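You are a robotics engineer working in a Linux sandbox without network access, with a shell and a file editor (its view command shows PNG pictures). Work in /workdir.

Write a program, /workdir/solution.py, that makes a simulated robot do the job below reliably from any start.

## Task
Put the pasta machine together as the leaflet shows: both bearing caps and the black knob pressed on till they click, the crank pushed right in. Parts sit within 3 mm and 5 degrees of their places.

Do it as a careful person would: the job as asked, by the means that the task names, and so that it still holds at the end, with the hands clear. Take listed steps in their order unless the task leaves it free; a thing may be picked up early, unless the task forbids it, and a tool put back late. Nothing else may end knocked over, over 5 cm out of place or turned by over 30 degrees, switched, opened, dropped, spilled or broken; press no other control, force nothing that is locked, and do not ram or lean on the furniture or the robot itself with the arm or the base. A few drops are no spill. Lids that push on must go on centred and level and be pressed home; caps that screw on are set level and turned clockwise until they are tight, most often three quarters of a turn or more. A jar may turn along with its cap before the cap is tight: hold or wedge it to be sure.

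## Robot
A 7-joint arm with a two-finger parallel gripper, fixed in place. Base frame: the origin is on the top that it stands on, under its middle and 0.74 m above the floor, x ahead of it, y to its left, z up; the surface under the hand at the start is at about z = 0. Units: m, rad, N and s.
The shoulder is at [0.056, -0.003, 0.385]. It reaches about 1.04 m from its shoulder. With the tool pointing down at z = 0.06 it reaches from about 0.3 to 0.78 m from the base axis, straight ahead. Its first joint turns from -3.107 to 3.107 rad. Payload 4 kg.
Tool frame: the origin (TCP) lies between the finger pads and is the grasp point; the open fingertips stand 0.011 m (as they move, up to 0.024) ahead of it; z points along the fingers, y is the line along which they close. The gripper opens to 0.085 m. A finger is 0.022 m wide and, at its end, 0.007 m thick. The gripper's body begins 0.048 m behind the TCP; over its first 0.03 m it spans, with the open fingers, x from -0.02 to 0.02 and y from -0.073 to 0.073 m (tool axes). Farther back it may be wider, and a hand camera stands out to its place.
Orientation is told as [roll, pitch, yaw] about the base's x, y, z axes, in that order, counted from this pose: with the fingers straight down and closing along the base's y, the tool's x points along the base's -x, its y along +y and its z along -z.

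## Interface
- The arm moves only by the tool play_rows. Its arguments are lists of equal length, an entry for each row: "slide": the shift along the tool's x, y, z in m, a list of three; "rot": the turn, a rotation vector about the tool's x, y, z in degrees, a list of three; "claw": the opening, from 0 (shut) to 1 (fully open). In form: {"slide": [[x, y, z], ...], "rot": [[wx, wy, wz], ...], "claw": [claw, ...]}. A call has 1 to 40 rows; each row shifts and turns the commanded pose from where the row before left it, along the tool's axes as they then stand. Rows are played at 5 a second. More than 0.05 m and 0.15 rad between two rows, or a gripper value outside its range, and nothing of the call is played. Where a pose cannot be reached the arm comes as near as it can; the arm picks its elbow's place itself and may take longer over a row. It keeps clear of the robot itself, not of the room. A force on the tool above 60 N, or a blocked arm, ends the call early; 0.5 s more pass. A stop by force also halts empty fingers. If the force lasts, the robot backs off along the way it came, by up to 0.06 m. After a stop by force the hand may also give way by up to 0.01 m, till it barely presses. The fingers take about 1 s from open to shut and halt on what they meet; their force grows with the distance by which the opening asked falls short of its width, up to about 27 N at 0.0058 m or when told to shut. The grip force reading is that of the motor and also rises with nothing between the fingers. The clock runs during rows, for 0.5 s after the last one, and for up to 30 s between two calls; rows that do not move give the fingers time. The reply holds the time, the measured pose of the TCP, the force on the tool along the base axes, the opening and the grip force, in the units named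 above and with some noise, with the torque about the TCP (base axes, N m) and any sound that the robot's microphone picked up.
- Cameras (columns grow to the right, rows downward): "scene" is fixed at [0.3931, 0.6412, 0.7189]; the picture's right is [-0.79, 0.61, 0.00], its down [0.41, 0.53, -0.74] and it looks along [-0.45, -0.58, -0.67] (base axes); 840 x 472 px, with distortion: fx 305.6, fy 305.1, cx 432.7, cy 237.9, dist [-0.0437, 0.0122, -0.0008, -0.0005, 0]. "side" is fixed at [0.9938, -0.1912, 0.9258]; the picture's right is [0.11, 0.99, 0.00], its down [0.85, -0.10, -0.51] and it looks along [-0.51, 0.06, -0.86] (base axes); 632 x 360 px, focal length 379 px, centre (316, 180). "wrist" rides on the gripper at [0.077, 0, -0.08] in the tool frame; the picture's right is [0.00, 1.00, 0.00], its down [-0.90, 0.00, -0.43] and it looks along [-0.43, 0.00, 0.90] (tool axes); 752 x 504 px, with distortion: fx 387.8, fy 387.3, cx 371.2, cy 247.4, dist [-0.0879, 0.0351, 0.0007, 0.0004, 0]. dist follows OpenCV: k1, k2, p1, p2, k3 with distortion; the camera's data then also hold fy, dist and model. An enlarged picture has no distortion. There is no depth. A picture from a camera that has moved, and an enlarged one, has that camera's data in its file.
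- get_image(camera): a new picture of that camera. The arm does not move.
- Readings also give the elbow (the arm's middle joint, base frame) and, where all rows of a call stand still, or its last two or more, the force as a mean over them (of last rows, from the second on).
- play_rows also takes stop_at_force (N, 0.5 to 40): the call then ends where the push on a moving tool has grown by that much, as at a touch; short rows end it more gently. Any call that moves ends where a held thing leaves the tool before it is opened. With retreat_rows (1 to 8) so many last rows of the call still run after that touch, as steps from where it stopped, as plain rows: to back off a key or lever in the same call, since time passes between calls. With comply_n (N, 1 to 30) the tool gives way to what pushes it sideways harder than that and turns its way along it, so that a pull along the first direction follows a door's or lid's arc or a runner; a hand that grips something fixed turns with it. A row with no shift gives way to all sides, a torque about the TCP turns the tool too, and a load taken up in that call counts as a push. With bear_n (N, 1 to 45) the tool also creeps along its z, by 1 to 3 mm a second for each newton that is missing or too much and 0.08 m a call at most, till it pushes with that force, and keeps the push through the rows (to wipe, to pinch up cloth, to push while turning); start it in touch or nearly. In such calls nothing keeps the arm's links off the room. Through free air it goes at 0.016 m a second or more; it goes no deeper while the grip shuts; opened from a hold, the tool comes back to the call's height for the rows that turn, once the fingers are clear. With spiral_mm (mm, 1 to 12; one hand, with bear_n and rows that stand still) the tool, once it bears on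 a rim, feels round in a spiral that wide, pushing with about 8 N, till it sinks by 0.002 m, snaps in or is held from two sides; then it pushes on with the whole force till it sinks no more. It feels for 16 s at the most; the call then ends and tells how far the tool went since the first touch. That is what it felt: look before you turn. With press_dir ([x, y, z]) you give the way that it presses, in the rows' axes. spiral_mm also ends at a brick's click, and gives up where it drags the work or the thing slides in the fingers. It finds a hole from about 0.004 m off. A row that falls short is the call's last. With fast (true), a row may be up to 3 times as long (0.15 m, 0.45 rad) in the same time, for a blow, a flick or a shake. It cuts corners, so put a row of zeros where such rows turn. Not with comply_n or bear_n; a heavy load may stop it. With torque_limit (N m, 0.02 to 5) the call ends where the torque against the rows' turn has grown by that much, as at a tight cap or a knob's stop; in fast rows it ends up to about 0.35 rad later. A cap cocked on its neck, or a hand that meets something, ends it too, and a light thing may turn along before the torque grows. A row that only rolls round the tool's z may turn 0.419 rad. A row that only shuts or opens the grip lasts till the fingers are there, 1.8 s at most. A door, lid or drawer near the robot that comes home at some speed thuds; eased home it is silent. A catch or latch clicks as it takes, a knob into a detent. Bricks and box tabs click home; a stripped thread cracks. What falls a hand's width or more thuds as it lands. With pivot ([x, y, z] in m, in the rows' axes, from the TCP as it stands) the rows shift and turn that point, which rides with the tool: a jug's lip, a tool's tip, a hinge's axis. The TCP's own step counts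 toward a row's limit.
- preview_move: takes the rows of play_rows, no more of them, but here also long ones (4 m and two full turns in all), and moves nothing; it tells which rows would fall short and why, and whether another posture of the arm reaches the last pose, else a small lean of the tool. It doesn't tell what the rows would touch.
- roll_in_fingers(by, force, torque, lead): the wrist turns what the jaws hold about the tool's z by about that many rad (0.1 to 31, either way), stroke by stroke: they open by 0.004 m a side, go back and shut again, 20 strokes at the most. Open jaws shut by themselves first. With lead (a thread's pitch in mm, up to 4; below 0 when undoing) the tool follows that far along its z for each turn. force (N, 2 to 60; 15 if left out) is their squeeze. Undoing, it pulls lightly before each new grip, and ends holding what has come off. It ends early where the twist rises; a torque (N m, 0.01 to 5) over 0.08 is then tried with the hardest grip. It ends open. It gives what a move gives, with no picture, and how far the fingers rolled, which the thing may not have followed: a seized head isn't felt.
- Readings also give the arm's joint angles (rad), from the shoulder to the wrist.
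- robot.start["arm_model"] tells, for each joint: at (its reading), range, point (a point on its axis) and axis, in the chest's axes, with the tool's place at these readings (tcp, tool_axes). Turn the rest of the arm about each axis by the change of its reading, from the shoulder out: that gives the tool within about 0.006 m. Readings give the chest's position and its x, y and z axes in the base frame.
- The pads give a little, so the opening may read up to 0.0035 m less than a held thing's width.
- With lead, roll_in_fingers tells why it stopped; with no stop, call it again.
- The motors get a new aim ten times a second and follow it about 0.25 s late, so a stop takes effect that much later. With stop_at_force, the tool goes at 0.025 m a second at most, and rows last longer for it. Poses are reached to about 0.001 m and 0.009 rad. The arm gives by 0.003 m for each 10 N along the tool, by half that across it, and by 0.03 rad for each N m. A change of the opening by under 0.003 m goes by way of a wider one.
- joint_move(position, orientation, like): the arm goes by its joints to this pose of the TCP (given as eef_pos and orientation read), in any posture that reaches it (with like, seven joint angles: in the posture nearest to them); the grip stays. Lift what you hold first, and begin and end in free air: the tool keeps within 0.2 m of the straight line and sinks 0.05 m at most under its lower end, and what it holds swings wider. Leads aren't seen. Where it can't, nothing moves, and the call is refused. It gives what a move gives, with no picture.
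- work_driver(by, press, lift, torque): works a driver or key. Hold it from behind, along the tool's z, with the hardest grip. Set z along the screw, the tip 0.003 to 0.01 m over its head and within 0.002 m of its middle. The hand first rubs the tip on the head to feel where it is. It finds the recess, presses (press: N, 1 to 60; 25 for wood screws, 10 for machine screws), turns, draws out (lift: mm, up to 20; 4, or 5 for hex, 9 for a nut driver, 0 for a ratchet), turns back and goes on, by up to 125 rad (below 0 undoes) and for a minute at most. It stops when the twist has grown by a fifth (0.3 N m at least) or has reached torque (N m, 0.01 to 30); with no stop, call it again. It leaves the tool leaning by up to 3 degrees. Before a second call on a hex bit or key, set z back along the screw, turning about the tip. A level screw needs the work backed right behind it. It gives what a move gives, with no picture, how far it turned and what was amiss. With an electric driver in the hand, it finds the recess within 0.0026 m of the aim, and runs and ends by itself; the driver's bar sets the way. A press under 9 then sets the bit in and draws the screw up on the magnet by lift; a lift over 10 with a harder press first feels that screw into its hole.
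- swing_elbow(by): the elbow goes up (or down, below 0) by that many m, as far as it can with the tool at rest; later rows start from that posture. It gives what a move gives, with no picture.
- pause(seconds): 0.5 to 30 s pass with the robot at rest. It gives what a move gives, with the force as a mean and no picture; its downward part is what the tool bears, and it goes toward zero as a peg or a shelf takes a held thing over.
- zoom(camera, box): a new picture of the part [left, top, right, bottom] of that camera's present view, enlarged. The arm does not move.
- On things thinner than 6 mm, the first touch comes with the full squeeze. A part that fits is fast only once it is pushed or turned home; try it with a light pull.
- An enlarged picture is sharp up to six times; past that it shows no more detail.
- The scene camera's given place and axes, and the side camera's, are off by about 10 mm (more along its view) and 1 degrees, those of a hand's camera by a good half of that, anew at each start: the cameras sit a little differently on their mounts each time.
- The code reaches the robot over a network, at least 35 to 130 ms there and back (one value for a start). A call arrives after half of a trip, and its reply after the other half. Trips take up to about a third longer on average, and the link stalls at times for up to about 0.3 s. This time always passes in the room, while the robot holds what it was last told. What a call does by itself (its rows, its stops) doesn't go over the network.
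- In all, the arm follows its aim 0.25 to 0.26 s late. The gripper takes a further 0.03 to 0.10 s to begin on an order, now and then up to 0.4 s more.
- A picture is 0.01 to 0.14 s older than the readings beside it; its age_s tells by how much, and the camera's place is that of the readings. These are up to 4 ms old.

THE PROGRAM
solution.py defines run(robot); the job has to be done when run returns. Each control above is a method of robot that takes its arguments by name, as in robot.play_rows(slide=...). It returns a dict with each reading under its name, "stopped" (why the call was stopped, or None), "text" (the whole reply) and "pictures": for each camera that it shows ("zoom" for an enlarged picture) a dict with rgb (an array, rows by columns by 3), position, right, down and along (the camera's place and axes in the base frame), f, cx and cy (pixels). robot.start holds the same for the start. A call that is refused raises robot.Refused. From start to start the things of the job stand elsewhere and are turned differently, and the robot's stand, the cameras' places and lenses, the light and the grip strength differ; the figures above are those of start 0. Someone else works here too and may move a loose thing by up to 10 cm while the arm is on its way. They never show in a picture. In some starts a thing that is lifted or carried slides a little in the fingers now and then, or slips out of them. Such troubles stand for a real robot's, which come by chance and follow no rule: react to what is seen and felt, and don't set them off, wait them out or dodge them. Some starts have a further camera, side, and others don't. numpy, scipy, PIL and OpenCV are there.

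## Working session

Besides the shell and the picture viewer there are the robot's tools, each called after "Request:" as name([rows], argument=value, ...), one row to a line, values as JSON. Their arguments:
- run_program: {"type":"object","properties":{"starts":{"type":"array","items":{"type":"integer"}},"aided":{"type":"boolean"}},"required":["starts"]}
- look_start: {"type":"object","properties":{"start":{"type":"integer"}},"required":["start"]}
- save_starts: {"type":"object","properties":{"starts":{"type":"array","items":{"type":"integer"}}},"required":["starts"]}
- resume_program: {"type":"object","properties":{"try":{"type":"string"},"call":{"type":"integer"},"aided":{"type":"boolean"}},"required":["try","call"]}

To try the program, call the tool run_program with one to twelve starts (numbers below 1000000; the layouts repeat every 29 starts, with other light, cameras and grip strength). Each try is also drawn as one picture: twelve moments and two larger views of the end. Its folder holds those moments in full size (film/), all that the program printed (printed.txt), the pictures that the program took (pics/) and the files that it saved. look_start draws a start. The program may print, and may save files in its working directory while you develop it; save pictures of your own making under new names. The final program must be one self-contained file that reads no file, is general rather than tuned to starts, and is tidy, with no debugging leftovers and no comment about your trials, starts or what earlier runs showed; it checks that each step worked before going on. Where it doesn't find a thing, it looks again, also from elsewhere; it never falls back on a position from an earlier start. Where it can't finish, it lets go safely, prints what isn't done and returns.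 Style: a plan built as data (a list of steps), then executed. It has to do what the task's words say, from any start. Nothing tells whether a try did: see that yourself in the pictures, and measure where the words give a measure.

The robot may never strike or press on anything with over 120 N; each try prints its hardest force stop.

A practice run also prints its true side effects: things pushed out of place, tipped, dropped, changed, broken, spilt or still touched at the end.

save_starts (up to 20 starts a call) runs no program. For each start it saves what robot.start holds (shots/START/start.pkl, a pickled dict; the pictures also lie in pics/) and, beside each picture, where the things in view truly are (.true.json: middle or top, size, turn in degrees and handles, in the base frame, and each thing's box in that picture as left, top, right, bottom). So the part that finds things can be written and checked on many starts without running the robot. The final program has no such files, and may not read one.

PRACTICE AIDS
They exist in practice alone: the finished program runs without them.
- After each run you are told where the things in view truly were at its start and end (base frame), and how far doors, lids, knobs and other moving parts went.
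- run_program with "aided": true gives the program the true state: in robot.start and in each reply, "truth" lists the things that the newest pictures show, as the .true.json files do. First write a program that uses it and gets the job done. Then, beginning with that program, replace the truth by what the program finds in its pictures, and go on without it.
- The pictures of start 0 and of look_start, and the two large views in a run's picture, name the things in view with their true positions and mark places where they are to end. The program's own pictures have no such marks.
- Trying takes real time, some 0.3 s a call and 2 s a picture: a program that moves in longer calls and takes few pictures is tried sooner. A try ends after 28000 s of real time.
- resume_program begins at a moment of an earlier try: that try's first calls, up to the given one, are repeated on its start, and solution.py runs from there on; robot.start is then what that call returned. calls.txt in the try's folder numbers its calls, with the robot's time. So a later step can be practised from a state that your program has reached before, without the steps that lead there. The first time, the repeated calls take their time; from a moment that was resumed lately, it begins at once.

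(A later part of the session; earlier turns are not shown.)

```bash
cd /workdir && cat src/55_hunt.py src/60_plan.py
```

```text
# ---------------------------------------------------------------- finding a part that lies anyhow

VIEWPOINTS = directions(200)
FACES_DOWN = Rotation.from_euler('xy', [(0, 0), (0, 0), (90, 0), (-90, 0), (180, 0), (0, 90), (0, -90)], degrees=True)
TURNS_OVER = Rotation.concatenate([Rotation.create_group('O'), Rotation.from_rotvec(np.outer([1, 3, 5, 7], [np.pi / 4, 0, 0]))])
ANYHOW = spread(2.5, 2.5, 2.5, 5, 2.5, 2.5)
SLANTS = 8


@functools.cache
def sketches(shape, count=48):
    """For each viewpoint, points on the edges that show from there, and the edges' directions."""
    table = []
    for direction in VIEWPOINTS:
        points, along, contour = shape.visible_edges(shape.middle + 0.3 * direction, MM)
        worth = np.cumsum(np.where(contour, 1, 0.4) * norm(np.cross(along, direction), axis=1))
        picked = np.searchsorted(worth, (np.arange(count) + 0.5) / count * worth[-1])
        table.append([points[picked] - shape.middle, along[picked]])
    return np.float32(table)


class Clues:
    """What one picture shows of a colour, and of edges, that the known things do not account for."""

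    def __init__(self, picture, mask, known):
        self.picture, self.matrix = picture, np.float32(picture.matrix)
        depth, on_thing = picture.depth(known)
        self.depth = np.where(picture.free > 0, depth + 6 * MM, 0)
        widespread = cv2.blur(np.maximum(mask, 0), (141, 141))
        self.colour = cv2.GaussianBlur(np.minimum(mask, np.where(on_thing, 0, 1 - 1.2 * widespread)), (0, 0), 2)

        edges = cv2.Canny(np.uint8(picture.tones), 16, 36, L2gradient=True) * picture.free
        for shape, T in known:
            with contextlib.suppress(Trouble):
                others = [other for other in known if other[1] is not T]
                for pixel in picture.project(outline_in(picture, shape, T, others, 1.5 * MM)[0]):
                    cv2.circle(edges, np.rint(pixel).astype(int), 2, 0, -1)
        rise = cv2.Sobel(picture.tones, -1, 1, 0) + 1j * cv2.Sobel(picture.tones, -1, 0, 1)
        slant = np.angle(-gaussian_filter((rise ** 2).sum(2), 1.5))
        self.edges = np.zeros((SLANTS, *edges.shape), np.float16)
        for k in range(SLANTS):
            alike = (edges > 0) & (np.abs(wrap(slant - 2 * np.pi * k / SLANTS)) < 0.6)
            nearness = 1 / (1 + (cv2.distanceTransform(np.uint8(~alike), cv2.DIST_L2, 3) / 3.5) ** 2)
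            self.edges[k] = nearness - 0.7 * cv2.blur(nearness, (61, 61))

    def locate(self, points):
        """The pixels of projected points, and which of the points are in plain view."""
        pixels = points[..., :2] / np.maximum(points[..., 2:], MM)
        u, v = np.moveaxis(np.clip(pixels + 0.5, 0, np.float32(self.picture.size - 1)).astype(np.int32), -1, 0)
        return u, v, points[..., 2] < self.depth[v, u]

    def colour_at(self, points):
        u, v, seen = self.locate(carry(self.matrix, points))
        return self.colour[v, u] * seen

    def outline(self, shape, turns, middles):
        """How well the edges match the shape at each of these poses."""
        towards = np.einsum('ni,nij->nj', np.float32(self.picture.eye) - middles, turns)
        sketch = sketches(shape)[(towards @ np.float32(VIEWPOINTS).T).argmax(1)]
        points, along = np.moveaxis(sketch @ np.swapaxes(self.matrix[:, :3] @ turns, 1, 2)[:, None], 1, 0)
        u, v, seen = self.locate(points + carry(self.matrix, middles)[:, None])
        slant = np.arctan2(along[..., 1] - np.float32(v) * along[..., 2], along[..., 0] - np.float32(u) * along[..., 2])
        return np.mean(self.edges[np.rint(slant * (SLANTS / np.pi)).astype(int) % SLANTS, v, u] * seen, 1, np.float32)


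class Swarm:
    """Many trial poses of a shape, as turns and places of its middle, which move to where the clues are."""

    def __init__(self, shape, clues):
        self.shape, self.clues, self.random = shape, clues, np.random.default_rng()
        self.paint = np.float32(self.random.permutation(shape.paint)[:16] - shape.middle)
        self.hull = np.float32(shape.hull - shape.middle)
        self.turns = self.middles = self.merits = None

    def lowest(self, turns):
        return (turns[:, Z] @ self.hull.T).min(1)

    def colour(self, turns, middles):
        points = self.paint @ np.swapaxes(turns, 1, 2) + middles[:, None]
        return np.mean([clue.colour_at(points).mean(1) for clue in self.clues], 0)

    def merit(self, turns, middles):
        sunk = np.maximum(0, -middles[:, Z] - self.lowest(turns)) / (20 * MM)
        outline = np.mean([clue.outline(self.shape, turns, middles) for clue in self.clues], 0)
        return outline + 0.4 * self.colour(turns, middles) - sunk

    def jolts(self, count, size):
        return np.float32(Rotation.from_rotvec(self.random.normal(size=(count, 3)) * size).as_matrix())

    def scatter(self, centre, batches=15, count=20_000):
        """Starts from the best of many poses round the centre, most of them about level and where the colour shows."""
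        random, kept = self.random, []
        places = np.float32(centre * [1, 1, 0] + random.uniform([-0.25, -0.25, 0], [0.25, 0.25, 0.2], (batches * count, 3)))
        chance = np.exp(5 * np.mean([clue.colour_at(places) for clue in self.clues], 0) - places[:, Z] / 0.1)
        for _ in range(batches):
            turns = (self.jolts(count, random.exponential(0.25, (count, 1))) @ self.jolts(count, 9 * UP)
                     @ random.choice(np.float32(FACES_DOWN.as_matrix()), count))
            middles = random.choice(places, count, p=chance / chance.sum())
            middles -= np.einsum('nij,nj->ni', turns, random.choice(self.paint, count))
            middles[:, Z] = np.maximum(middles[:, Z], -self.lowest(turns))
            likely = np.argsort(-self.colour(turns, middles))[:count // 2]
            likely = likely[np.argsort(-self.merit(turns[likely], middles[likely]))[:300]]
            kept.append((turns[likely], middles[likely]))
        self.turns, self.middles = map(np.concatenate, zip(*kept))

    def turn_over(self, poses, copies=6):
        """Starts from these poses, each turned over in all ways."""
        self.turns = np.float32([T[:3, :3] @ R for T in poses for R in TURNS_OVER.as_matrix()] * copies)
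        self.middles = np.float32([carry(T, self.shape.middle) for T in poses for _ in TURNS_OVER.as_matrix()] * copies)

    def climb(self, survivors, rounds=90):
        """Jolts each pose again and again and keeps what fits better, while the worst poses drop out."""
        arms = np.maximum(norm(np.ptp(self.hull, axis=0) * (1 - np.eye(3)), axis=1), 0.03)
        merits, turns, middles = self.merit(self.turns, self.middles), self.turns, self.middles
        for count, size in zip(np.geomspace(len(merits), survivors, rounds).astype(int), np.geomspace(8 * MM, MM, rounds)):
            order = np.argsort(-merits)[:count]
            merits, turns, middles = merits[order], turns[order], middles[order]
            sizes = self.random.exponential(size, (count, 1))
            strides = sizes * self.random.normal(size=(count, 3)) * np.sqrt(arms.max() / arms)
            new_turns = turns @ self.jolts(count, 1.2 * sizes / arms)
            new_middles = middles + np.einsum('nij,nj->ni', turns, np.float32(strides))
            new_merits = self.merit(new_turns, new_middles)
            better = new_merits > merits
            merits[better], turns[better], middles[better] = new_merits[better], new_turns[better], new_middles[better]
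        self.merits, self.turns, self.middles = merits, turns, middles

    def leaders(self, count, distance):
        """The best poses, no two of which put the shape within this distance of the same place."""
        found, outlines = [], []
        for i in np.argsort(-self.merits):
            T = pose(self.middles[i], Rotation.from_matrix(self.turns[i]).as_matrix()) @ pose(-self.shape.middle)
            points = carry(T, self.shape.hull)
            if all(other.query(points)[0].max() > distance for other in outlines):
                found.append(T)
                outlines.append(cKDTree(carry(T, np.vstack([self.shape.hull, self.shape.skin]))))
                if len(found) == count or self.merits[i] < 0.6 * self.merits.max():
                    break
        return found


@dataclass
class Sighting:
    pose: np.ndarray
    evidence: float = 0            # what speaks for it: edge points that the pictures show, less those that they lack
    share: float = 0               # that evidence against the most that such a thing in plain view could give


def sight(survey, shape, T):
    """The pose made exact, with what speaks for it."""
    pictures = [picture for picture in survey.pictures if in_view(picture, shape, T, survey.known)]
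    if pictures:
        with contextlib.suppress(Trouble):
            for _ in range(2):
                T = refine(pictures, shape, T, survey.known, T @ pose(shape.middle), ANYHOW, wide=False)[0]
            evidence = sum(Match(picture, shape, T, survey.known, 4).evidence for picture in pictures)
            return Sighting(T, evidence, evidence / sum(Match(picture, shape, T, [], 4).worth.sum() / 2 for picture in pictures))
    return Sighting(T)


def in_view(picture, shape, T, others):
    with contextlib.suppress(Trouble):
        return len(outline_in(picture, shape, T, others, 4 * MM)[0]) > 15
    return False


def sightings(survey, shape, centre, hints=()):
    """The likeliest poses of a thing that lies anyhow, somewhere round the centre; the best comes first."""
    swarm = Swarm(shape, [Clues(picture, survey.masks[picture][shape.colour], survey.known) for picture in survey.pictures])
    swarm.scatter(centre)
    swarm.climb(300)
    swarm.turn_over([*hints, *swarm.leaders(4, 20 * MM)])
    swarm.climb(len(swarm.turns) // 3)
    found = [sight(survey, shape, T) for T in (*hints, *swarm.leaders(8, 5 * MM))]
    best = max(found, key=lambda sighting: sighting.evidence).pose @ pose(shape.middle)
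    found += [sight(survey, shape, best @ turn(X, angle) @ pose(-shape.middle)) for angle in (90, 180, 270)]
    return sorted(found, key=lambda sighting: -sighting.evidence)


# ---------------------------------------------------------------- the plan

EITHER_END = turn(Z, 0), turn(Z, 180)


def across(axis, width, *points):
    """Holds whose pads close along this axis on these points: each as axes whose y is that line, and the width."""
    line = turn(Z, 90), np.eye(4), turn(X, 90)
    return [(shift(*point) @ line[axis], width) for point in points]


def all_round(width, *points):
    """Holds on a rod that lies along x."""
    return [(shift(*point) @ turn(X, angle), width) for point in points for angle in range(0, 180, 15)]


@dataclass(frozen=True, eq=False)
class Kind:
    """A sort of part: how it looks, how it may lie, and how the fingers hold it."""
    name: str
    shape: Shape
    width: float                   # between the pads, mm
    hold: tuple                    # middle of the patch that the pads press on, mm
    depth: float                   # how far below that the fingertips may go, mm
    tilt: float = 15               # the tilt of the hand that shows the held part best, degrees
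    sides: tuple = EITHER_END      # the sides from which the hand may take it
    offsets: tuple = (0,)          # other holds along the part, mm
    lift: float = 10               # how far it is lifted straight off the table, mm
    rests: tuple = (np.eye(4),)    # how it lies ready on the table, then how else it may lie there
    twins: tuple = (0, 180)        # turns about its z that leave it looking the same, degrees
    weight: float = 0.4            # N
    spin: int = None               # the axis about which its turn does not matter
    holds: list = ()               # the holds by which it is taken up when it has fallen


@dataclass(frozen=True, eq=False)
class Step:
    title: str
    kind: Kind
    seat: np.ndarray               # the part's place in the frame's axes
    gates: tuple                   # how far from there it enters narrow places, mm
    slack: float = 8               # how far the fingers open there, mm
    leans: tuple = (np.eye(4),)    # how it may be held against that place when the fingers let go
    way: tuple = (0, 0, 1)         # the side that it comes from
    press: tuple = None            # finger gap and height for pressing on it, mm
    clicks: bool = False


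ALL_ROUND = tuple(range(0, 360, 30))
CRANK_LYING = shift(z=5.1) @ turn(Y, -4.8) @ turn(X, -2.4)
CRANK_OVERTURNED = shift(z=5.1) @ turn(Y, -4.8) @ turn(X, 182.4)
TRAY = Kind('crumb tray', tray_shape(), 56, (0, 0, 15), 7, offsets=(0, 6, 12),
            holds=across(Y, 56, (0, 0, 10), (25, 0, 10), (50, 0, 10)) + across(Z, 19.7, (0, 22, 10), (40, 22, 10)))
SCRAPER = Kind('scraper', scraper_shape(), 16, (0, 0, 6), 4.5, tilt=5, offsets=(5,),
               holds=across(Y, 16, (0, 0, 5), (28, 0, 5), (55, 0, 5)) + across(Z, 16.4, (0, 0, 8.2), (28, 0, 8.2), (55, 0, 8.2))
               + across(X, 14.2, (83.7, 0, 23), (83.7, 0, 29)) + across(Y, 9.6, (83.7, 0, 14)))
ROLLER = Kind('steel roller', roller_shape(), 25, (0, 0, 0), 7, tilt=10, lift=20, rests=(shift(z=20.2), shift(z=12.5)), weight=2.8, spin=X,
              holds=all_round(25, (0, 0, 0), (20, 0, 0), (45, 0, 0)))
CAP = Kind('bearing cap', cap_shape(), 54, (0, 0, 23), 6.5, tilt=0,
           holds=across(Y, 54, (0, 0, 22)) + across(X, 15.2, (0, 0, 22), (0, 16, 20)) + across(Z, 30, (0, 15, 15)))
HOPPER = Kind('hopper', hopper_shape(), 54, (0, 0, 45), 18,
              holds=across(Y, 54, (0, 0, 42), (40, 0, 42)) + across(Y, 47, (0, 0, 18), (50, 0, 18))
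              + across(X, 2.8, (70.5, 0, 36), (70.5, 8, 41), (70.5, -8, 41), (70.5, 0, 9)) + across(Z, 46, (0, 19, 23)))
LID = Kind('hopper lid', lid_shape(), 21.8, (0, 0, 25), 12, tilt=10,
           holds=across(Y, 21.8, (0, 0, 25)) + across(X, 21.8, (0, 0, 25)) + across(Y, 55.4, (0, 0, 9), (25, 0, 9), (50, 0, 9))
           + across(Z, 10.4, (28, 17, 5.2), (62, 0, 5.2)))
NOODLE = Kind('noodle attachment', noodle_shape(), 48, (0, 0, 37), 8, weight=5.4,
              holds=across(Y, 48, (0, 0, 34), (20, 0, 34), (0, 0, 14), (20, 0, 14)) + across(Z, 44.5, (0, 18, 22.2), (20, 18, 22.2)))
CRANK = Kind('crank', crank_shape(), 10, (35, 0, 0), 6, tilt=0, sides=(*EITHER_END, turn(X, 180), turn(Y, 180)),
             rests=(CRANK_LYING, CRANK_OVERTURNED), twins=(0,), weight=1,
             holds=all_round(10, (35, 0, 0)) + all_round(21, (98, 67.9, 0)) + across(X, 10, (55.8, 34, 0)) + across(Z, 10, (55.8, 34, 0)))
KNOB = Kind('gap knob', knob_shape(), 32, (0, 0, 12), 7, tilt=0, sides=tuple(turn(Z, yaw) for yaw in ALL_ROUND),
            twins=ALL_ROUND, spin=Z, holds=across(Y, 32, (0, 0, 10)) + across(Z, 19.6, (0, 4, 9.8)))
PLAINEST_FIRST = TRAY, LID, NOODLE, HOPPER, ROLLER, SCRAPER, KNOB, CAP, CRANK

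ON_PIN_TIPS = shift(z=27 + 12) @ turn(X, 19) @ shift(z=-27)
ARM_RAISED = tuple(shift(x=6) @ turn(X, side * angle) for angle in (90, 75, 60, 45) for side in (1, -1))
PLAN = [
    Step('crumb tray between the rails', TRAY, shift(0, 0, 10.1), (105, 3)),
    Step('rear scraper into its slots', SCRAPER, shift(0, 13.5, 65.9), (49,), slack=6, press=(0, 16.4)),
    Step('front scraper into its slots', SCRAPER, shift(0, -13.5, 65.9), (49,), slack=4, press=(0, 16.4)),
    Step('rear roller into its slots', ROLLER, shift(0, 13.5, 95), (32,), slack=6, press=(0, 12.5)),
    Step('front roller into its slots', ROLLER, shift(0, -13.5, 95), (32,), slack=5, press=(0, 12.5),
         leans=(turn(X, 48), turn(X, 55))),
    Step('left bearing cap on till it clicks', CAP, shift(-84.1, 0, 100.9), (13.5,), press=(30, 30), clicks=True),
    Step('right bearing cap on till it clicks', CAP, shift(84.1, 0, 100.9), (13.5,), press=(30, 30), clicks=True),
    Step('hopper onto the pins of the caps', HOPPER, shift(0, 0, 113), (12,)),
    Step('lid onto the hopper', LID, shift(0, 0, 152.2), (7,), press=(0, 32)),
    Step('noodle attachment onto the front pins', NOODLE, shift(0, -72, 40), (6,), slack=6, press=(0, 37),
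         leans=(ON_PIN_TIPS,)),
    Step('crank right into its socket', CRANK, shift(101, -13.5, 95) @ turn(X, -90), (18,), way=(1, 0, 0),
         leans=ARM_RAISED),
    Step('knob on till it clicks', KNOB, shift(-125, 0, 94.6), (12,), press=(0, 19.6), clicks=True),
]
```

```bash
cd /workdir && cat src/65_hand.py; cat dev/dbg.py dev/odd.py dev/data.py
```

```text
# ---------------------------------------------------------------- moving among the things

FRAME, LEAFLET, ROLLER_REST, STAND = frame_shape(), leaflet_shape(), roller_rest_shape(), stand_shape()
TABLE, ROOM_BEHIND = 'table', 0.27
HEIGHTS = np.array([0.07, 0.09, 0.12, 0.15, 0.18, 0.21, 0.24, 0.28, 0.33, 0.40])
SIDESTEPS = [np.eye(4)] + [turn(Z, way) @ shift(x=far) @ turn(Z, -way)
                           for far in (10, 20, 35, 50, 70) for way in range(0, 360, 45)]


@dataclass(eq=False)
class Part:
    kind: Kind
    pose: np.ndarray

    @property
    def middle(self):
        return carry(self.pose, self.kind.shape.middle)

    @property
    def skin(self):
        return carry(self.pose, self.kind.shape.skin)

    def coincides(self, other, tolerance):
        """Whether the two are alike and fill the same space, to within so many mm."""
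        return self.kind is other.kind and cKDTree(self.skin).query(other.skin)[0].max() < tolerance * MM


@dataclass(eq=False)
class Grip:
    cost: float
    pose: np.ndarray               # the tool's, in the part's axes
    width: float                   # between the pads, mm
    opening: float                 # between the pads as they come, mm

    def clears(self, shape):
        """Whether the open hand can come to this grip without touching the shape."""
        points = hand_skin(round(self.opening))
        return all(shape.distance(carry(self.pose @ shift(z=-back), points), 3 * MM) > 2 * MM for back in (0, 12, 24))


def levelled(kind, T):
    """The pose of a round part, spun so that its y is level and its z is as upright as can be."""
    if kind.spin is None:
        return T
    return max((T @ turn(kind.spin, angle) for angle in range(360)), key=lambda U: U[Z, Z] + U[Z, X] - abs(U[Z, Y]))


class Bench:
    """What is known to be where: the frame, the leaflet, the loose parts, and the steps whose parts are fitted."""

    def __init__(self):
        self.frame = self.leaflet = self.roller_rest = self.table = None
        self.loose, self.fitted = [], []
        self.astray = []               # parts that fell, or were otherwise not where they should be, as last known

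    def things(self, *without):
        placed = [(shape, shape, T) for shape, T in ((FRAME, self.frame), (LEAFLET, self.leaflet),
                                                     (ROLLER_REST, self.roller_rest), (STAND, np.eye(4)))]
        placed += [(part, part.kind.shape, part.pose) for part in self.loose]
        placed += [(step, step.kind.shape, self.frame @ step.seat) for step in self.fitted]
        return [(shape, T) for thing, shape, T in placed if T is not None and thing not in without]

    def clearance(self, points, *without):
        """How far the points stay from the table, the wall behind it and the things on it, in mm up to 30."""
        lowest = points[:, Z].min()
        least = 30 * MM if TABLE in without else min(lowest + 5 * MM * (lowest > 0), 30 * MM)
        if self.frame is not None:
            least = min(least, ROOM_BEHIND - ((points - SHOULDER) @ self.frame[:3, Y]).max())
        for shape, T in self.things(*without):
            margin = 8 * MM if shape is LEAFLET else 0
            least = shape.distance(carry(inv(T), points), least + margin) - margin
        return least / MM

    def hand_room(self, tool, gap, *without):
        points = carry(tool, hand_skin(round(gap)))
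        return self.clearance(np.vstack([points, forearm(tool)]) if wrist_of(tool)[Z] < 0.34 else points, *without)

    def free_spots(self, part):
        """Places for a part within the stretch of table where things lay at first; near and roomy ones come first."""
        (axes, low, high), spots = self.table, []
        footprint = carry(part.kind.rests[0], part.kind.shape.skin)[::3] * [1, 1, 0]
        for x, y, yaw in itertools.product(*np.linspace(low, high, 19).T, range(0, 360, 30)):
            spot = pose((x, y, 0)) @ turn(Z, yaw)
            points = carry(spot, footprint)
            inside = min((points[:, :2] - low).min(), (high - points[:, :2]).min()) / MM
            if inside > 0:
                spot, points = axes @ spot, carry(axes, points)
                room = min(self.clearance(np.vstack([points + 0.005 * UP, points + 0.055 * UP]), part, TABLE), inside + 15)
                if room > 14:
                    spots.append((norm((spot[:3, 3] - part.middle)[:2]) + 2 * abs(norm(spot[:3, 3]) - 0.5) - room / 70, spot))
        return [spot for _, spot in sorted(spots, key=lambda option: option[0])]

    def wanted(self, kind):
        return sum(step.kind is kind and step not in self.fitted for step in PLAN)

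    def lose(self, part):
        self.loose = [other for other in self.loose if other is not part]
        self.astray.append(part)

    @contextlib.contextmanager
    def instead(self, part, stand_in):
        """For a while, reckons with another part in place of this one."""
        loose, self.loose = self.loose, [*(other for other in self.loose if other is not part), stand_in]
        try:
            yield stand_in
        finally:
            self.loose = loose

    def update(self, seen):
        """Takes in the parts that a survey has seen. One that may be a fallen part only gives a lead."""
        for kind in PLAINEST_FIRST:
            known, alike = ([part for part in parts if part.kind is kind] for parts in (self.loose, seen))
            new = [part for part in alike if not any(part.coincides(other, 10) for other in known)]
            gone = [part for part in known if not any(part.coincides(other, 10) for other in alike)]
            if any(part.kind is kind for part in self.astray):
                self.astray += new
            else:
                self.loose = [part for part in self.loose if part not in gone[:len(new)]] + new
        if self.table is None and seen:
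            extent = carry(inv(self.frame), np.vstack([carry(self.frame, FRAME.hull), *(part.skin for part in seen)]))
            self.table = self.frame, extent[:, :2].min(0), extent[:, :2].max(0) + [0, 0.1]
        rollers = [part.pose for part in seen if part.kind is ROLLER]
        if len(rollers) == 2 and abs(apart(*rollers)[0] - 60) < 5:
            self.roller_rest = flat(pose(np.mean(rollers, 0)[:3, 3], rollers[0][:3, :3]))


@functools.cache
def hand_skin(gap):
    return skin(hand_solids(gap))


@functools.cache
def hand_corners(gap):
    return np.vstack(hand_solids(gap)) * MM


def view_of(target, heading, tilt, distance):
    """The tool pose whose camera looks at the target, standing on its `heading` side."""
    return (pose(target) @ turn(Z, heading) @ TOOL_DOWN @ turn(Y, tilt - CAMERA_TILT) @ shift(z=-distance)
            @ turn(Y, CAMERA_TILT) @ pose(-CAMERA_AT))


class Hand(Arm):
    """The arm with its camera and the part that it holds, keeping clear of what is on the bench."""

    def __init__(self, robot, bench):
        super().__init__(robot)
        self.bench, self.mount = bench, np.eye(4)
        self.held = self.in_hand = self.width = None

    def photo(self):
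        reply = self.robot.get_image(camera='wrist')
        self.listen(reply)
        return Picture(reply['pictures']['wrist'], self.tool, self.gap, self.mount)

    def room(self, tool):
        room = self.bench.hand_room(tool, self.gap)
        if self.held:
            room = min(room, self.bench.clearance(carry(tool @ self.in_hand, self.held.kind.shape.skin)))
        return room

    def keeps(self, room, path):
        return all(self.room(T) >= room for T in path)

    def way_out(self, start):
        """The nearest pose beside this one from which the hand can rise, and the room that it has on the way."""
        here = self.room(start)
        for room in (8, min(here, 8) - 2, min(here, 8) - 4):
            for aside in SIDESTEPS:
                beside = aside @ start
                if (self.keeps(room, straight(beside, raised(beside, 0.28), 10))
                        and self.keeps(min(room, here - 1), straight(start, beside, 5))
                        and reachable(beside) >= reachable(start)):
                    return beside, room
        return start, -np.inf

    def travel(self, goal):
        """Goes up, across and down to the goal, by the shortest such way that is clear of everything."""
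        if self.room(goal) < -3:
            raise NoWay('there is no room for the hand')
        for lowest, room in ((0, 15), (0.2, 15), (0.27, 6)):
            with contextlib.suppress(NoWay):
                for up, down in self.ways(goal, lowest, room):
                    note('travel', up[-1][Z,3], down[-1][Z,3], self.joints, joints_for(down[-1]))
                    self.go([T for T in up[1:] if T[Z, 3] > self.aim[Z, 3] - MM])
                    if self.can_swing(self.joints, down[-1], room / 3):
                        self.swing(joints_for(down[-1]))
                        return self.go(down[-2::-1])
        raise NoWay('there is no clear way')

    def ways(self, goal, lowest, room):
        """Paths up from here and up from the goal, between whose tops the arm can swing; the lowest come first."""
        ups, downs = ([path for path in self.ways_up(start) if path[-1][Z, 3] > lowest] for start in (self.aim, goal))
        downs = [down for down in downs if reachable(*down[::-1], leeway=0.08)]
        for up, down in sorted(itertools.product(ups, downs), key=lambda way: way[0][-1][Z, 3] + way[1][-1][Z, 3]):
            if up[-1][Z, 3] > self.aim[Z, 3] - MM and self.can_swing(postures(up, self.joints)[-1], down[-1], room):
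                yield up, down

    def ways_up(self, start):
        """The clear paths from a pose, by way of one beside it, up to each of the heights."""
        beside, room = self.way_out(start)
        paths = [[start] + straight(start, beside, 8) * (not np.allclose(start, beside))]
        for height in HEIGHTS[HEIGHTS > start[Z, 3] + 0.01]:
            rise = straight(paths[-1][-1], raised(beside, height))
            if not self.keeps(room, rise):
                break
            paths.append(paths[-1] + rise)
        return paths

    def can_swing(self, joints, goal, room):
        across = swung(joints, joints_for(goal))
        low = min(T[Z, 3] for T in across) < 0.06 and apart(across[0], goal)[0] > 30
        return not low and self.keeps(room, across)

    def rise(self):
        beside = self.way_out(self.aim)[0]
        self.play(straight(self.aim, beside, 8) + straight(beside, raised(beside, 0.3)))
        self.aim = self.tool

    def shift_by(self, offset, pace=8):
        self.go(straight(self.aim, pose(offset * MM) @ self.aim, pace))

    def look_from(self, views):
        """A picture from the first of these tool poses that the open hand can take."""
        for T in views:
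            if reachable(T) and self.bench.hand_room(T, 85) > 16:
                self.travel(T)
                self.fingers(85)
                return self.photo()
        raise NoWay('there is no place to look from')

    def look_at_held(self):
        """Takes a picture and brings the pose of the part in the fingers up to date, if enough of it shows."""
        picture, kind, before = self.photo(), self.held.kind, self.tool @ self.in_hand
        axes = self.tool @ shift(z=finger_reach(self.width) - 7)
        with contextlib.suppress(Trouble):
            found, support = confirm([picture], kind.shape, before, self.bench.things(), axes, HELD_STILL, IN_HAND)
            note('held', Part(kind, found), picture, support, to_vector(inv(axes) @ found @ inv(before) @ axes), self.gap, self.reply['contact_force'])
            if support > 0.35:
                self.in_hand = inv(self.tool) @ found
        return picture

    def draw_out(self, distance):
        """Draws the held part out of where it lies: upward if that way is clear, else along the roomiest line."""
        def crowding(way):
            rooms = np.array([self.room(pose(way * far * MM) @ self.aim) for far in steps])
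            return np.sum(np.maximum(np.minimum(steps / 3, 4) - rooms, 0) + 3 * np.maximum(-rooms, 0)) + 2 * (1 - way[Z])
        steps = distance * np.array([0.15, 0.3, 0.5, 0.75, 1])
        ways = [UP] if crowding(UP) < 3 else sorted([UP, *directions(120)[:56]], key=crowding)
        start = self.aim
        for way in ways[:4]:
            goal = pose(way * distance * MM) @ start
            stopped = self.feel(goal, 5, 16)
            note('draw out', way, distance, stopped, self.reply['contact_force'], self.room(self.aim))
            if not stopped:
                return
            self.play(straight(self.aim, start, 4))
        raise Trouble('it is stuck')

    def put_down(self):
        """Lowers the held part onto whatever is under it and lets go."""
        height = carry(self.tool @ self.in_hand, self.held.kind.shape.hull)[:, Z].min()
        self.feel(pose(-UP * (height + 3 * MM)) @ self.aim, 4, 6)
        self.bench.lose(Part(self.held.kind, self.tool @ self.in_hand))
        self.let_go(12, 40)

    def let_go(self, slack, distance=20):
        """Opens the fingers a little and draws them off."""
        self.fingers(self.width + slack)
        note('open', self.gap, self.reply['contact_force'], self.reply['text'])
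        self.held = None
        self.shift_by(-distance * self.aim[:3, Z], 7)


import pickle, os, time, traceback, warnings
warnings.filterwarnings('ignore','Gimbal')
np.set_printoptions(precision=2, suppress=True, linewidth=200)
LOG=open('log.txt','w'); COUNT=[0]; JOB=[None]; CALLS=[0]
def fmt(w):
    if isinstance(w,np.ndarray) and w.shape==(4,4): return '<%s %s>'%(w[:3,3]*1e3,Rotation.from_matrix(w[:3,:3]).as_euler('xyz',degrees=True))
    if isinstance(w,np.ndarray) and w.shape==(6,) and np.abs(w[:3]).max()<0.2: return '[%s %s]'%(w[:3]*1e3,np.degrees(w[3:]))
    if isinstance(w,(float,np.floating)): return '%.2f'%w
    if isinstance(w,tuple): return '('+' '.join(fmt(x) for x in w)+')'
    if isinstance(w,Part): return w.kind.name+fmt(w.pose)
    if isinstance(w,str) and 'eef_pos' in w: return ' | '.join(l for l in w.split('\n') if l.split(':')[0] not in ('time_s','eef_pos','orientation','contact_force','torque','finger_gap','grasp_force','joint angles','elbow','chest position','chest axes','mean force') and not l.startswith('joints allow')).replace('the force on the tool changed by as much as was asked; the commanded pose now lies on the row\'s line, as far along as the tool got','TOUCH')[:400]
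    return str(w)
def note(*words):
    job=JOB[0]; out=[]
    if words[0]=='STEP': checkpoint(job,[s.title for s in PLAN].index(words[1]))
    if words[0]=='TROUBLE': print('%d TROUBLE'%CALLS[0],STEPNAME[0],'-',words[1]); checkpoint(job,'c%d'%CALLS[0])
    if words[0]=='STEP': STEPNAME[0]=words[1][:14]
    for w in words:
        if isinstance(w,Picture):
            im=(255*(w.rgb[:,:,::-1]/255.)**0.7).astype(np.uint8).copy()
            im[w.free==0]//=2
            for p in words:
                if isinstance(p,Part):
                    with contextlib.suppress(Trouble):
                        pts,_,_=outline_in(w,p.kind.shape,p.pose,[(s,T) for s,T in job.bench.things() if s is not p.kind.shape],0.002)
                        for q in w.project(pts): cv2.circle(im,tuple((q*16).astype(int)),11,(0,255,0),-1,cv2.LINE_AA,4)
            COUNT[0]+=1; cv2.putText(im,'%d %s'%(COUNT[0],words[0]),(5,20),0,0.6,(0,255,255),2)
            cv2.imwrite('o%03d.jpg'%COUNT[0],im,[cv2.IMWRITE_JPEG_QUALITY,88]); out.append('#%d'%COUNT[0])
        else: out.append(fmt(w))
    if words[0] in ('closed','down'): out.append(str(np.array(job.hand.reply['joint angles'])))
    print('%4d %.0fs'%(CALLS[0],job.hand.reply['time_s'] if job else 0),*out,file=LOG,flush=True)
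STEPNAME=['']
class Spy:
    def __init__(s,robot): s.robot=robot; s.start=robot.start; s.Refused=robot.Refused; s.pics=[]
    def __getattr__(s,name):
        f=getattr(s.robot,name)
        def g(**k):
            r=f(**k); CALLS[0]+=1
            if r.get('stopped') and 'as was asked' not in r['stopped']: note('STOPPED',r['text'],np.array(r['eef_pos']),np.array(r['joint angles']))
            elif 'heard' in r['text']: note('HEARD',[l for l in r['text'].split('\n') if 'heard' in l])
            if name=='get_image' and JOB[0]:
                h=JOB[0].hand; d=dict(r['pictures'][k['camera']]); d['rgb']=cv2.imencode('.jpg',d['rgb'],[cv2.IMWRITE_JPEG_QUALITY,95])[1]
                s.pics.append(dict(call=CALLS[0],data=d,tool=h.tool,gap=h.gap,truth=r.get('truth'),mount=h.mount,state=state(JOB[0])))
            return r
        return g
KINDS={k.name:k for k in PLAINEST_FIRST}
def from_truth(t):
    c=np.array(t['centre']); yaw=t['yaw']; base=pose([c[0],c[1],0])
    if t['name']=='pasta machine frame': return base@turn(Z,yaw)@shift(8.8,20)
    if t['name']=='leaflet': return base@turn(Z,yaw)@shift(0,-96.5)
    if t['name']=='crank': return base@turn(Z,yaw)@shift(-62.8,-36.4)@CRANK.rests[0]
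    if t['name']=='steel roller': return base@turn(Z,yaw+90)@ROLLER.rests[0]
    return base@turn(Z,yaw)
def state(job):
    b,h,s=job.bench,job.hand,job.stocktaker
    return dict(mount=h.mount,frame=b.frame,leaflet=b.leaflet,rest=b.roller_rest,loose=[(p.kind.name,p.pose) for p in b.loose],fitted=[PLAN.index(x) for x in b.fitted],aim=h.aim,claw=h.claw,held=h.held and (h.held.kind.name,h.held.pose),in_hand=h.in_hand,tint=s.tint,measured=s.measured,clicked=h.clicked,width=h.width,table=b.table,astray=[(p.kind.name,p.pose) for p in b.astray])
def restore(job,d):
    b,h,s=job.bench,job.hand,job.stocktaker
    h.mount,b.frame,b.leaflet=d['mount'],d['frame'],d['leaflet']; b.loose=[Part(KINDS[n],T) for n,T in d['loose']]; b.fitted=[PLAN[i] for i in d['fitted']]
    b.roller_rest=d.get('rest'); h.width=d.get('width'); b.table=d.get('table',(b.frame,np.array([-.35,-.2]),np.array([.31,.25]))); b.astray=[Part(KINDS[n],T) for n,T in d.get('astray',[])]
    h.aim,h.claw,h.in_hand,h.clicked=d['aim'],d['claw'],d['in_hand'],d['clicked']; h.held=d['held'] and Part(KINDS[d['held'][0]],d['held'][1]); s.tint,s.measured=d['tint'],d['measured']
def checkpoint(job,tag):
    pickle.dump(state(job),open('state_%s.pkl'%tag,'wb'))
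_init=Job.__init__
def _job_init(job,robot): _init(job,robot); JOB[0]=job
Job.__init__=_job_init
_run=run
def run(robot):
    spy=Spy(robot)
    try: _run(spy)
    except Exception: traceback.print_exc(); print(traceback.format_exc()[-600:],file=LOG,flush=True)
    finally: pickle.dump(spy.pics,open('pics.pkl','wb'))

import re
def seed_of(): return int(re.search(r'start(\d+)',os.getcwd()).group(1))
HUNTS=[]
_hunt=Stocktaker.hunt
def hunt(self,kind):
    robot=self.hand.robot; n=len(robot.pics); st=state(JOB[0]); part=None
    try: part=_hunt(self,kind); return part
    finally:
        ts=[t for p in robot.pics[n:] for t in (p['truth'] or []) if t['name']==kind.name]
        HUNTS.append(dict(kind=kind.name,pics=robot.pics[n:],state=st,pose=part and part.pose)); pickle.dump(HUNTS,open('hunts.pkl','wb'))
        if part and ts:
            t=min(ts,key=lambda t:norm(part.middle-t['centre']))
            print('  hunt',kind.name,'views',len(robot.pics)-n,'err %.0f'%(norm(part.middle-t['centre'])/MM),'tilt %.0f'%np.degrees(np.arccos(part.pose[2,2])),'true',t['tilt'],'at',np.round(carry(inv(self.bench.frame),part.middle)/MM))
        else: print('  hunt',kind.name,part and fmt(part),{tuple(np.round(t['centre'],2).tolist()) for t in ts})
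Stocktaker.hunt=hunt
CASES=[[(TRAY,180),(CAP,'y'),(SCRAPER,90)],[(KNOB,180),(HOPPER,90),(LID,130)],[(NOODLE,90),(CAP,90),(HOPPER,180)],[(NOODLE,180),(KNOB,90),(TRAY,90)]]
def _run(robot):
    job=Job(robot); hand=job.hand; bench=job.bench; job.stocktaker.take_stock()
    def attempt(step,f):
        try:
            job.free_hand(step)
            return f()
        except Trouble as e:
            note('TROUBLE',str(e),hand.reply['text'])
            if isinstance(e,Slip) and hand.held: bench.lose(Part(hand.held.kind,hand.tool@hand.in_hand)); hand.held=None
    for kind,angle in CASES[seed_of()%4]:
        step=[s for s in PLAN if s.kind is kind][0]; note('STEP',step.title); R=turn(Y,90) if angle=='y' else turn(X,angle); rests=kind.rests; job.fumbles=0
        print('CASE',kind.name,angle); cur=[None]
        def spoil():
            part=cur[0]=job.fetch(kind)
            if abs(np.degrees(np.arccos(part.pose[2,2])-np.arccos(R[2,2])))<20: return True
            cur[0]=None
            job.pick(part,job.righting_grip(step,part)); job.set_aside(step)
            if not bench.astray: hand.rise(); bench.lose(bench.loose[-1])
        object.__setattr__(kind,'rests',(R,)); job.fitting_grip=lambda *a:True
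        for _ in range(3):
            if attempt(step,spoil): break
        object.__setattr__(kind,'rests',rests); del job.fitting_grip
        print(' righting',CALLS[0])
        def right():
            part=cur[0] or job.fetch(kind); cur[0]=None
            if part.pose[2,2]>0.99: return True
            job.pick(part,job.righting_grip(step,part)); job.set_aside(step)
            if not bench.astray: hand.rise(); bench.lose(bench.loose[-1])
        for i in range(4):
            if attempt(step,right): print(' RIGHTED after',i); break
        else: print(' FAILED')
        bench.astray=[]
    robot.pics.clear()

def _run(robot):
    job=Job(robot); hand=job.hand; bench=job.bench
    print(os.getcwd())
    m=__import__('re').search(r'start(\d+)',os.getcwd())
    seed=int(m.group(1)) if m else int(abs(robot.start['eef_pos'][0])*1e4)
    rnd=np.random.default_rng(seed); k=[0,2,4,6,7,9][seed%6]; print('k',k)
    for step in PLAN[:k]:
        note('STEP',step.title)
        if job.carry_out(step): break
    if not job.stocktaker.measured: job.stocktaker.take_stock()
    k=len(bench.fitted); DATA=[]
    for step in PLAN[k:k+3]:
        try:
            part=min([p for p in bench.loose if p.kind is step.kind],key=lambda p: norm(p.pose[:3,3]))
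            grip,seat=job.choose_grip(part,job.seats(step),step.way,step.slack)
            job.pick(part,grip,step.kind.lift)
            goal=bench.frame@shift(*(np.multiply(step.way,step.gates[0]+14)))@seat@inv(hand.in_hand)
            swing=hand.swing
            def partly(posture):
                qs=np.linspace(hand.joints,posture,30)
                near=[q for q in qs if np.all(np.abs(carry(inv(bench.frame),(tool_at(q)@hand.in_hand)[:3,3])[:2]-[-.015,-.02])<[.17,.12])]
                swing(near[rnd.integers(len(near))] if near else posture)
                hand.fingers(85); raise Slip('dropped')
            hand.swing=partly
            try: hand.travel(goal)
            finally: hand.swing=swing
        except Slip:
            at=hand.tool@hand.in_hand; hand.held=None
            job.free_hand()
            target=carry(inv(bench.frame),carry(at,part.kind.shape.corners.mean(0)))/MM; target[2]=30
            n=len(robot.pics)
            job.stocktaker.views([(target,h,t,300) for h,t in ((-135,30),(-45,30),(0,0),(45,30),(135,30))])
            DATA.append(dict(kind=part.kind.name,at=at,pics=robot.pics[n:],state=state(job)))
            pickle.dump(DATA,open('data.pkl','wb'))
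        except Exception as e: print('skip',step.title,e); job.free_hand()
    robot.pics.clear()
```

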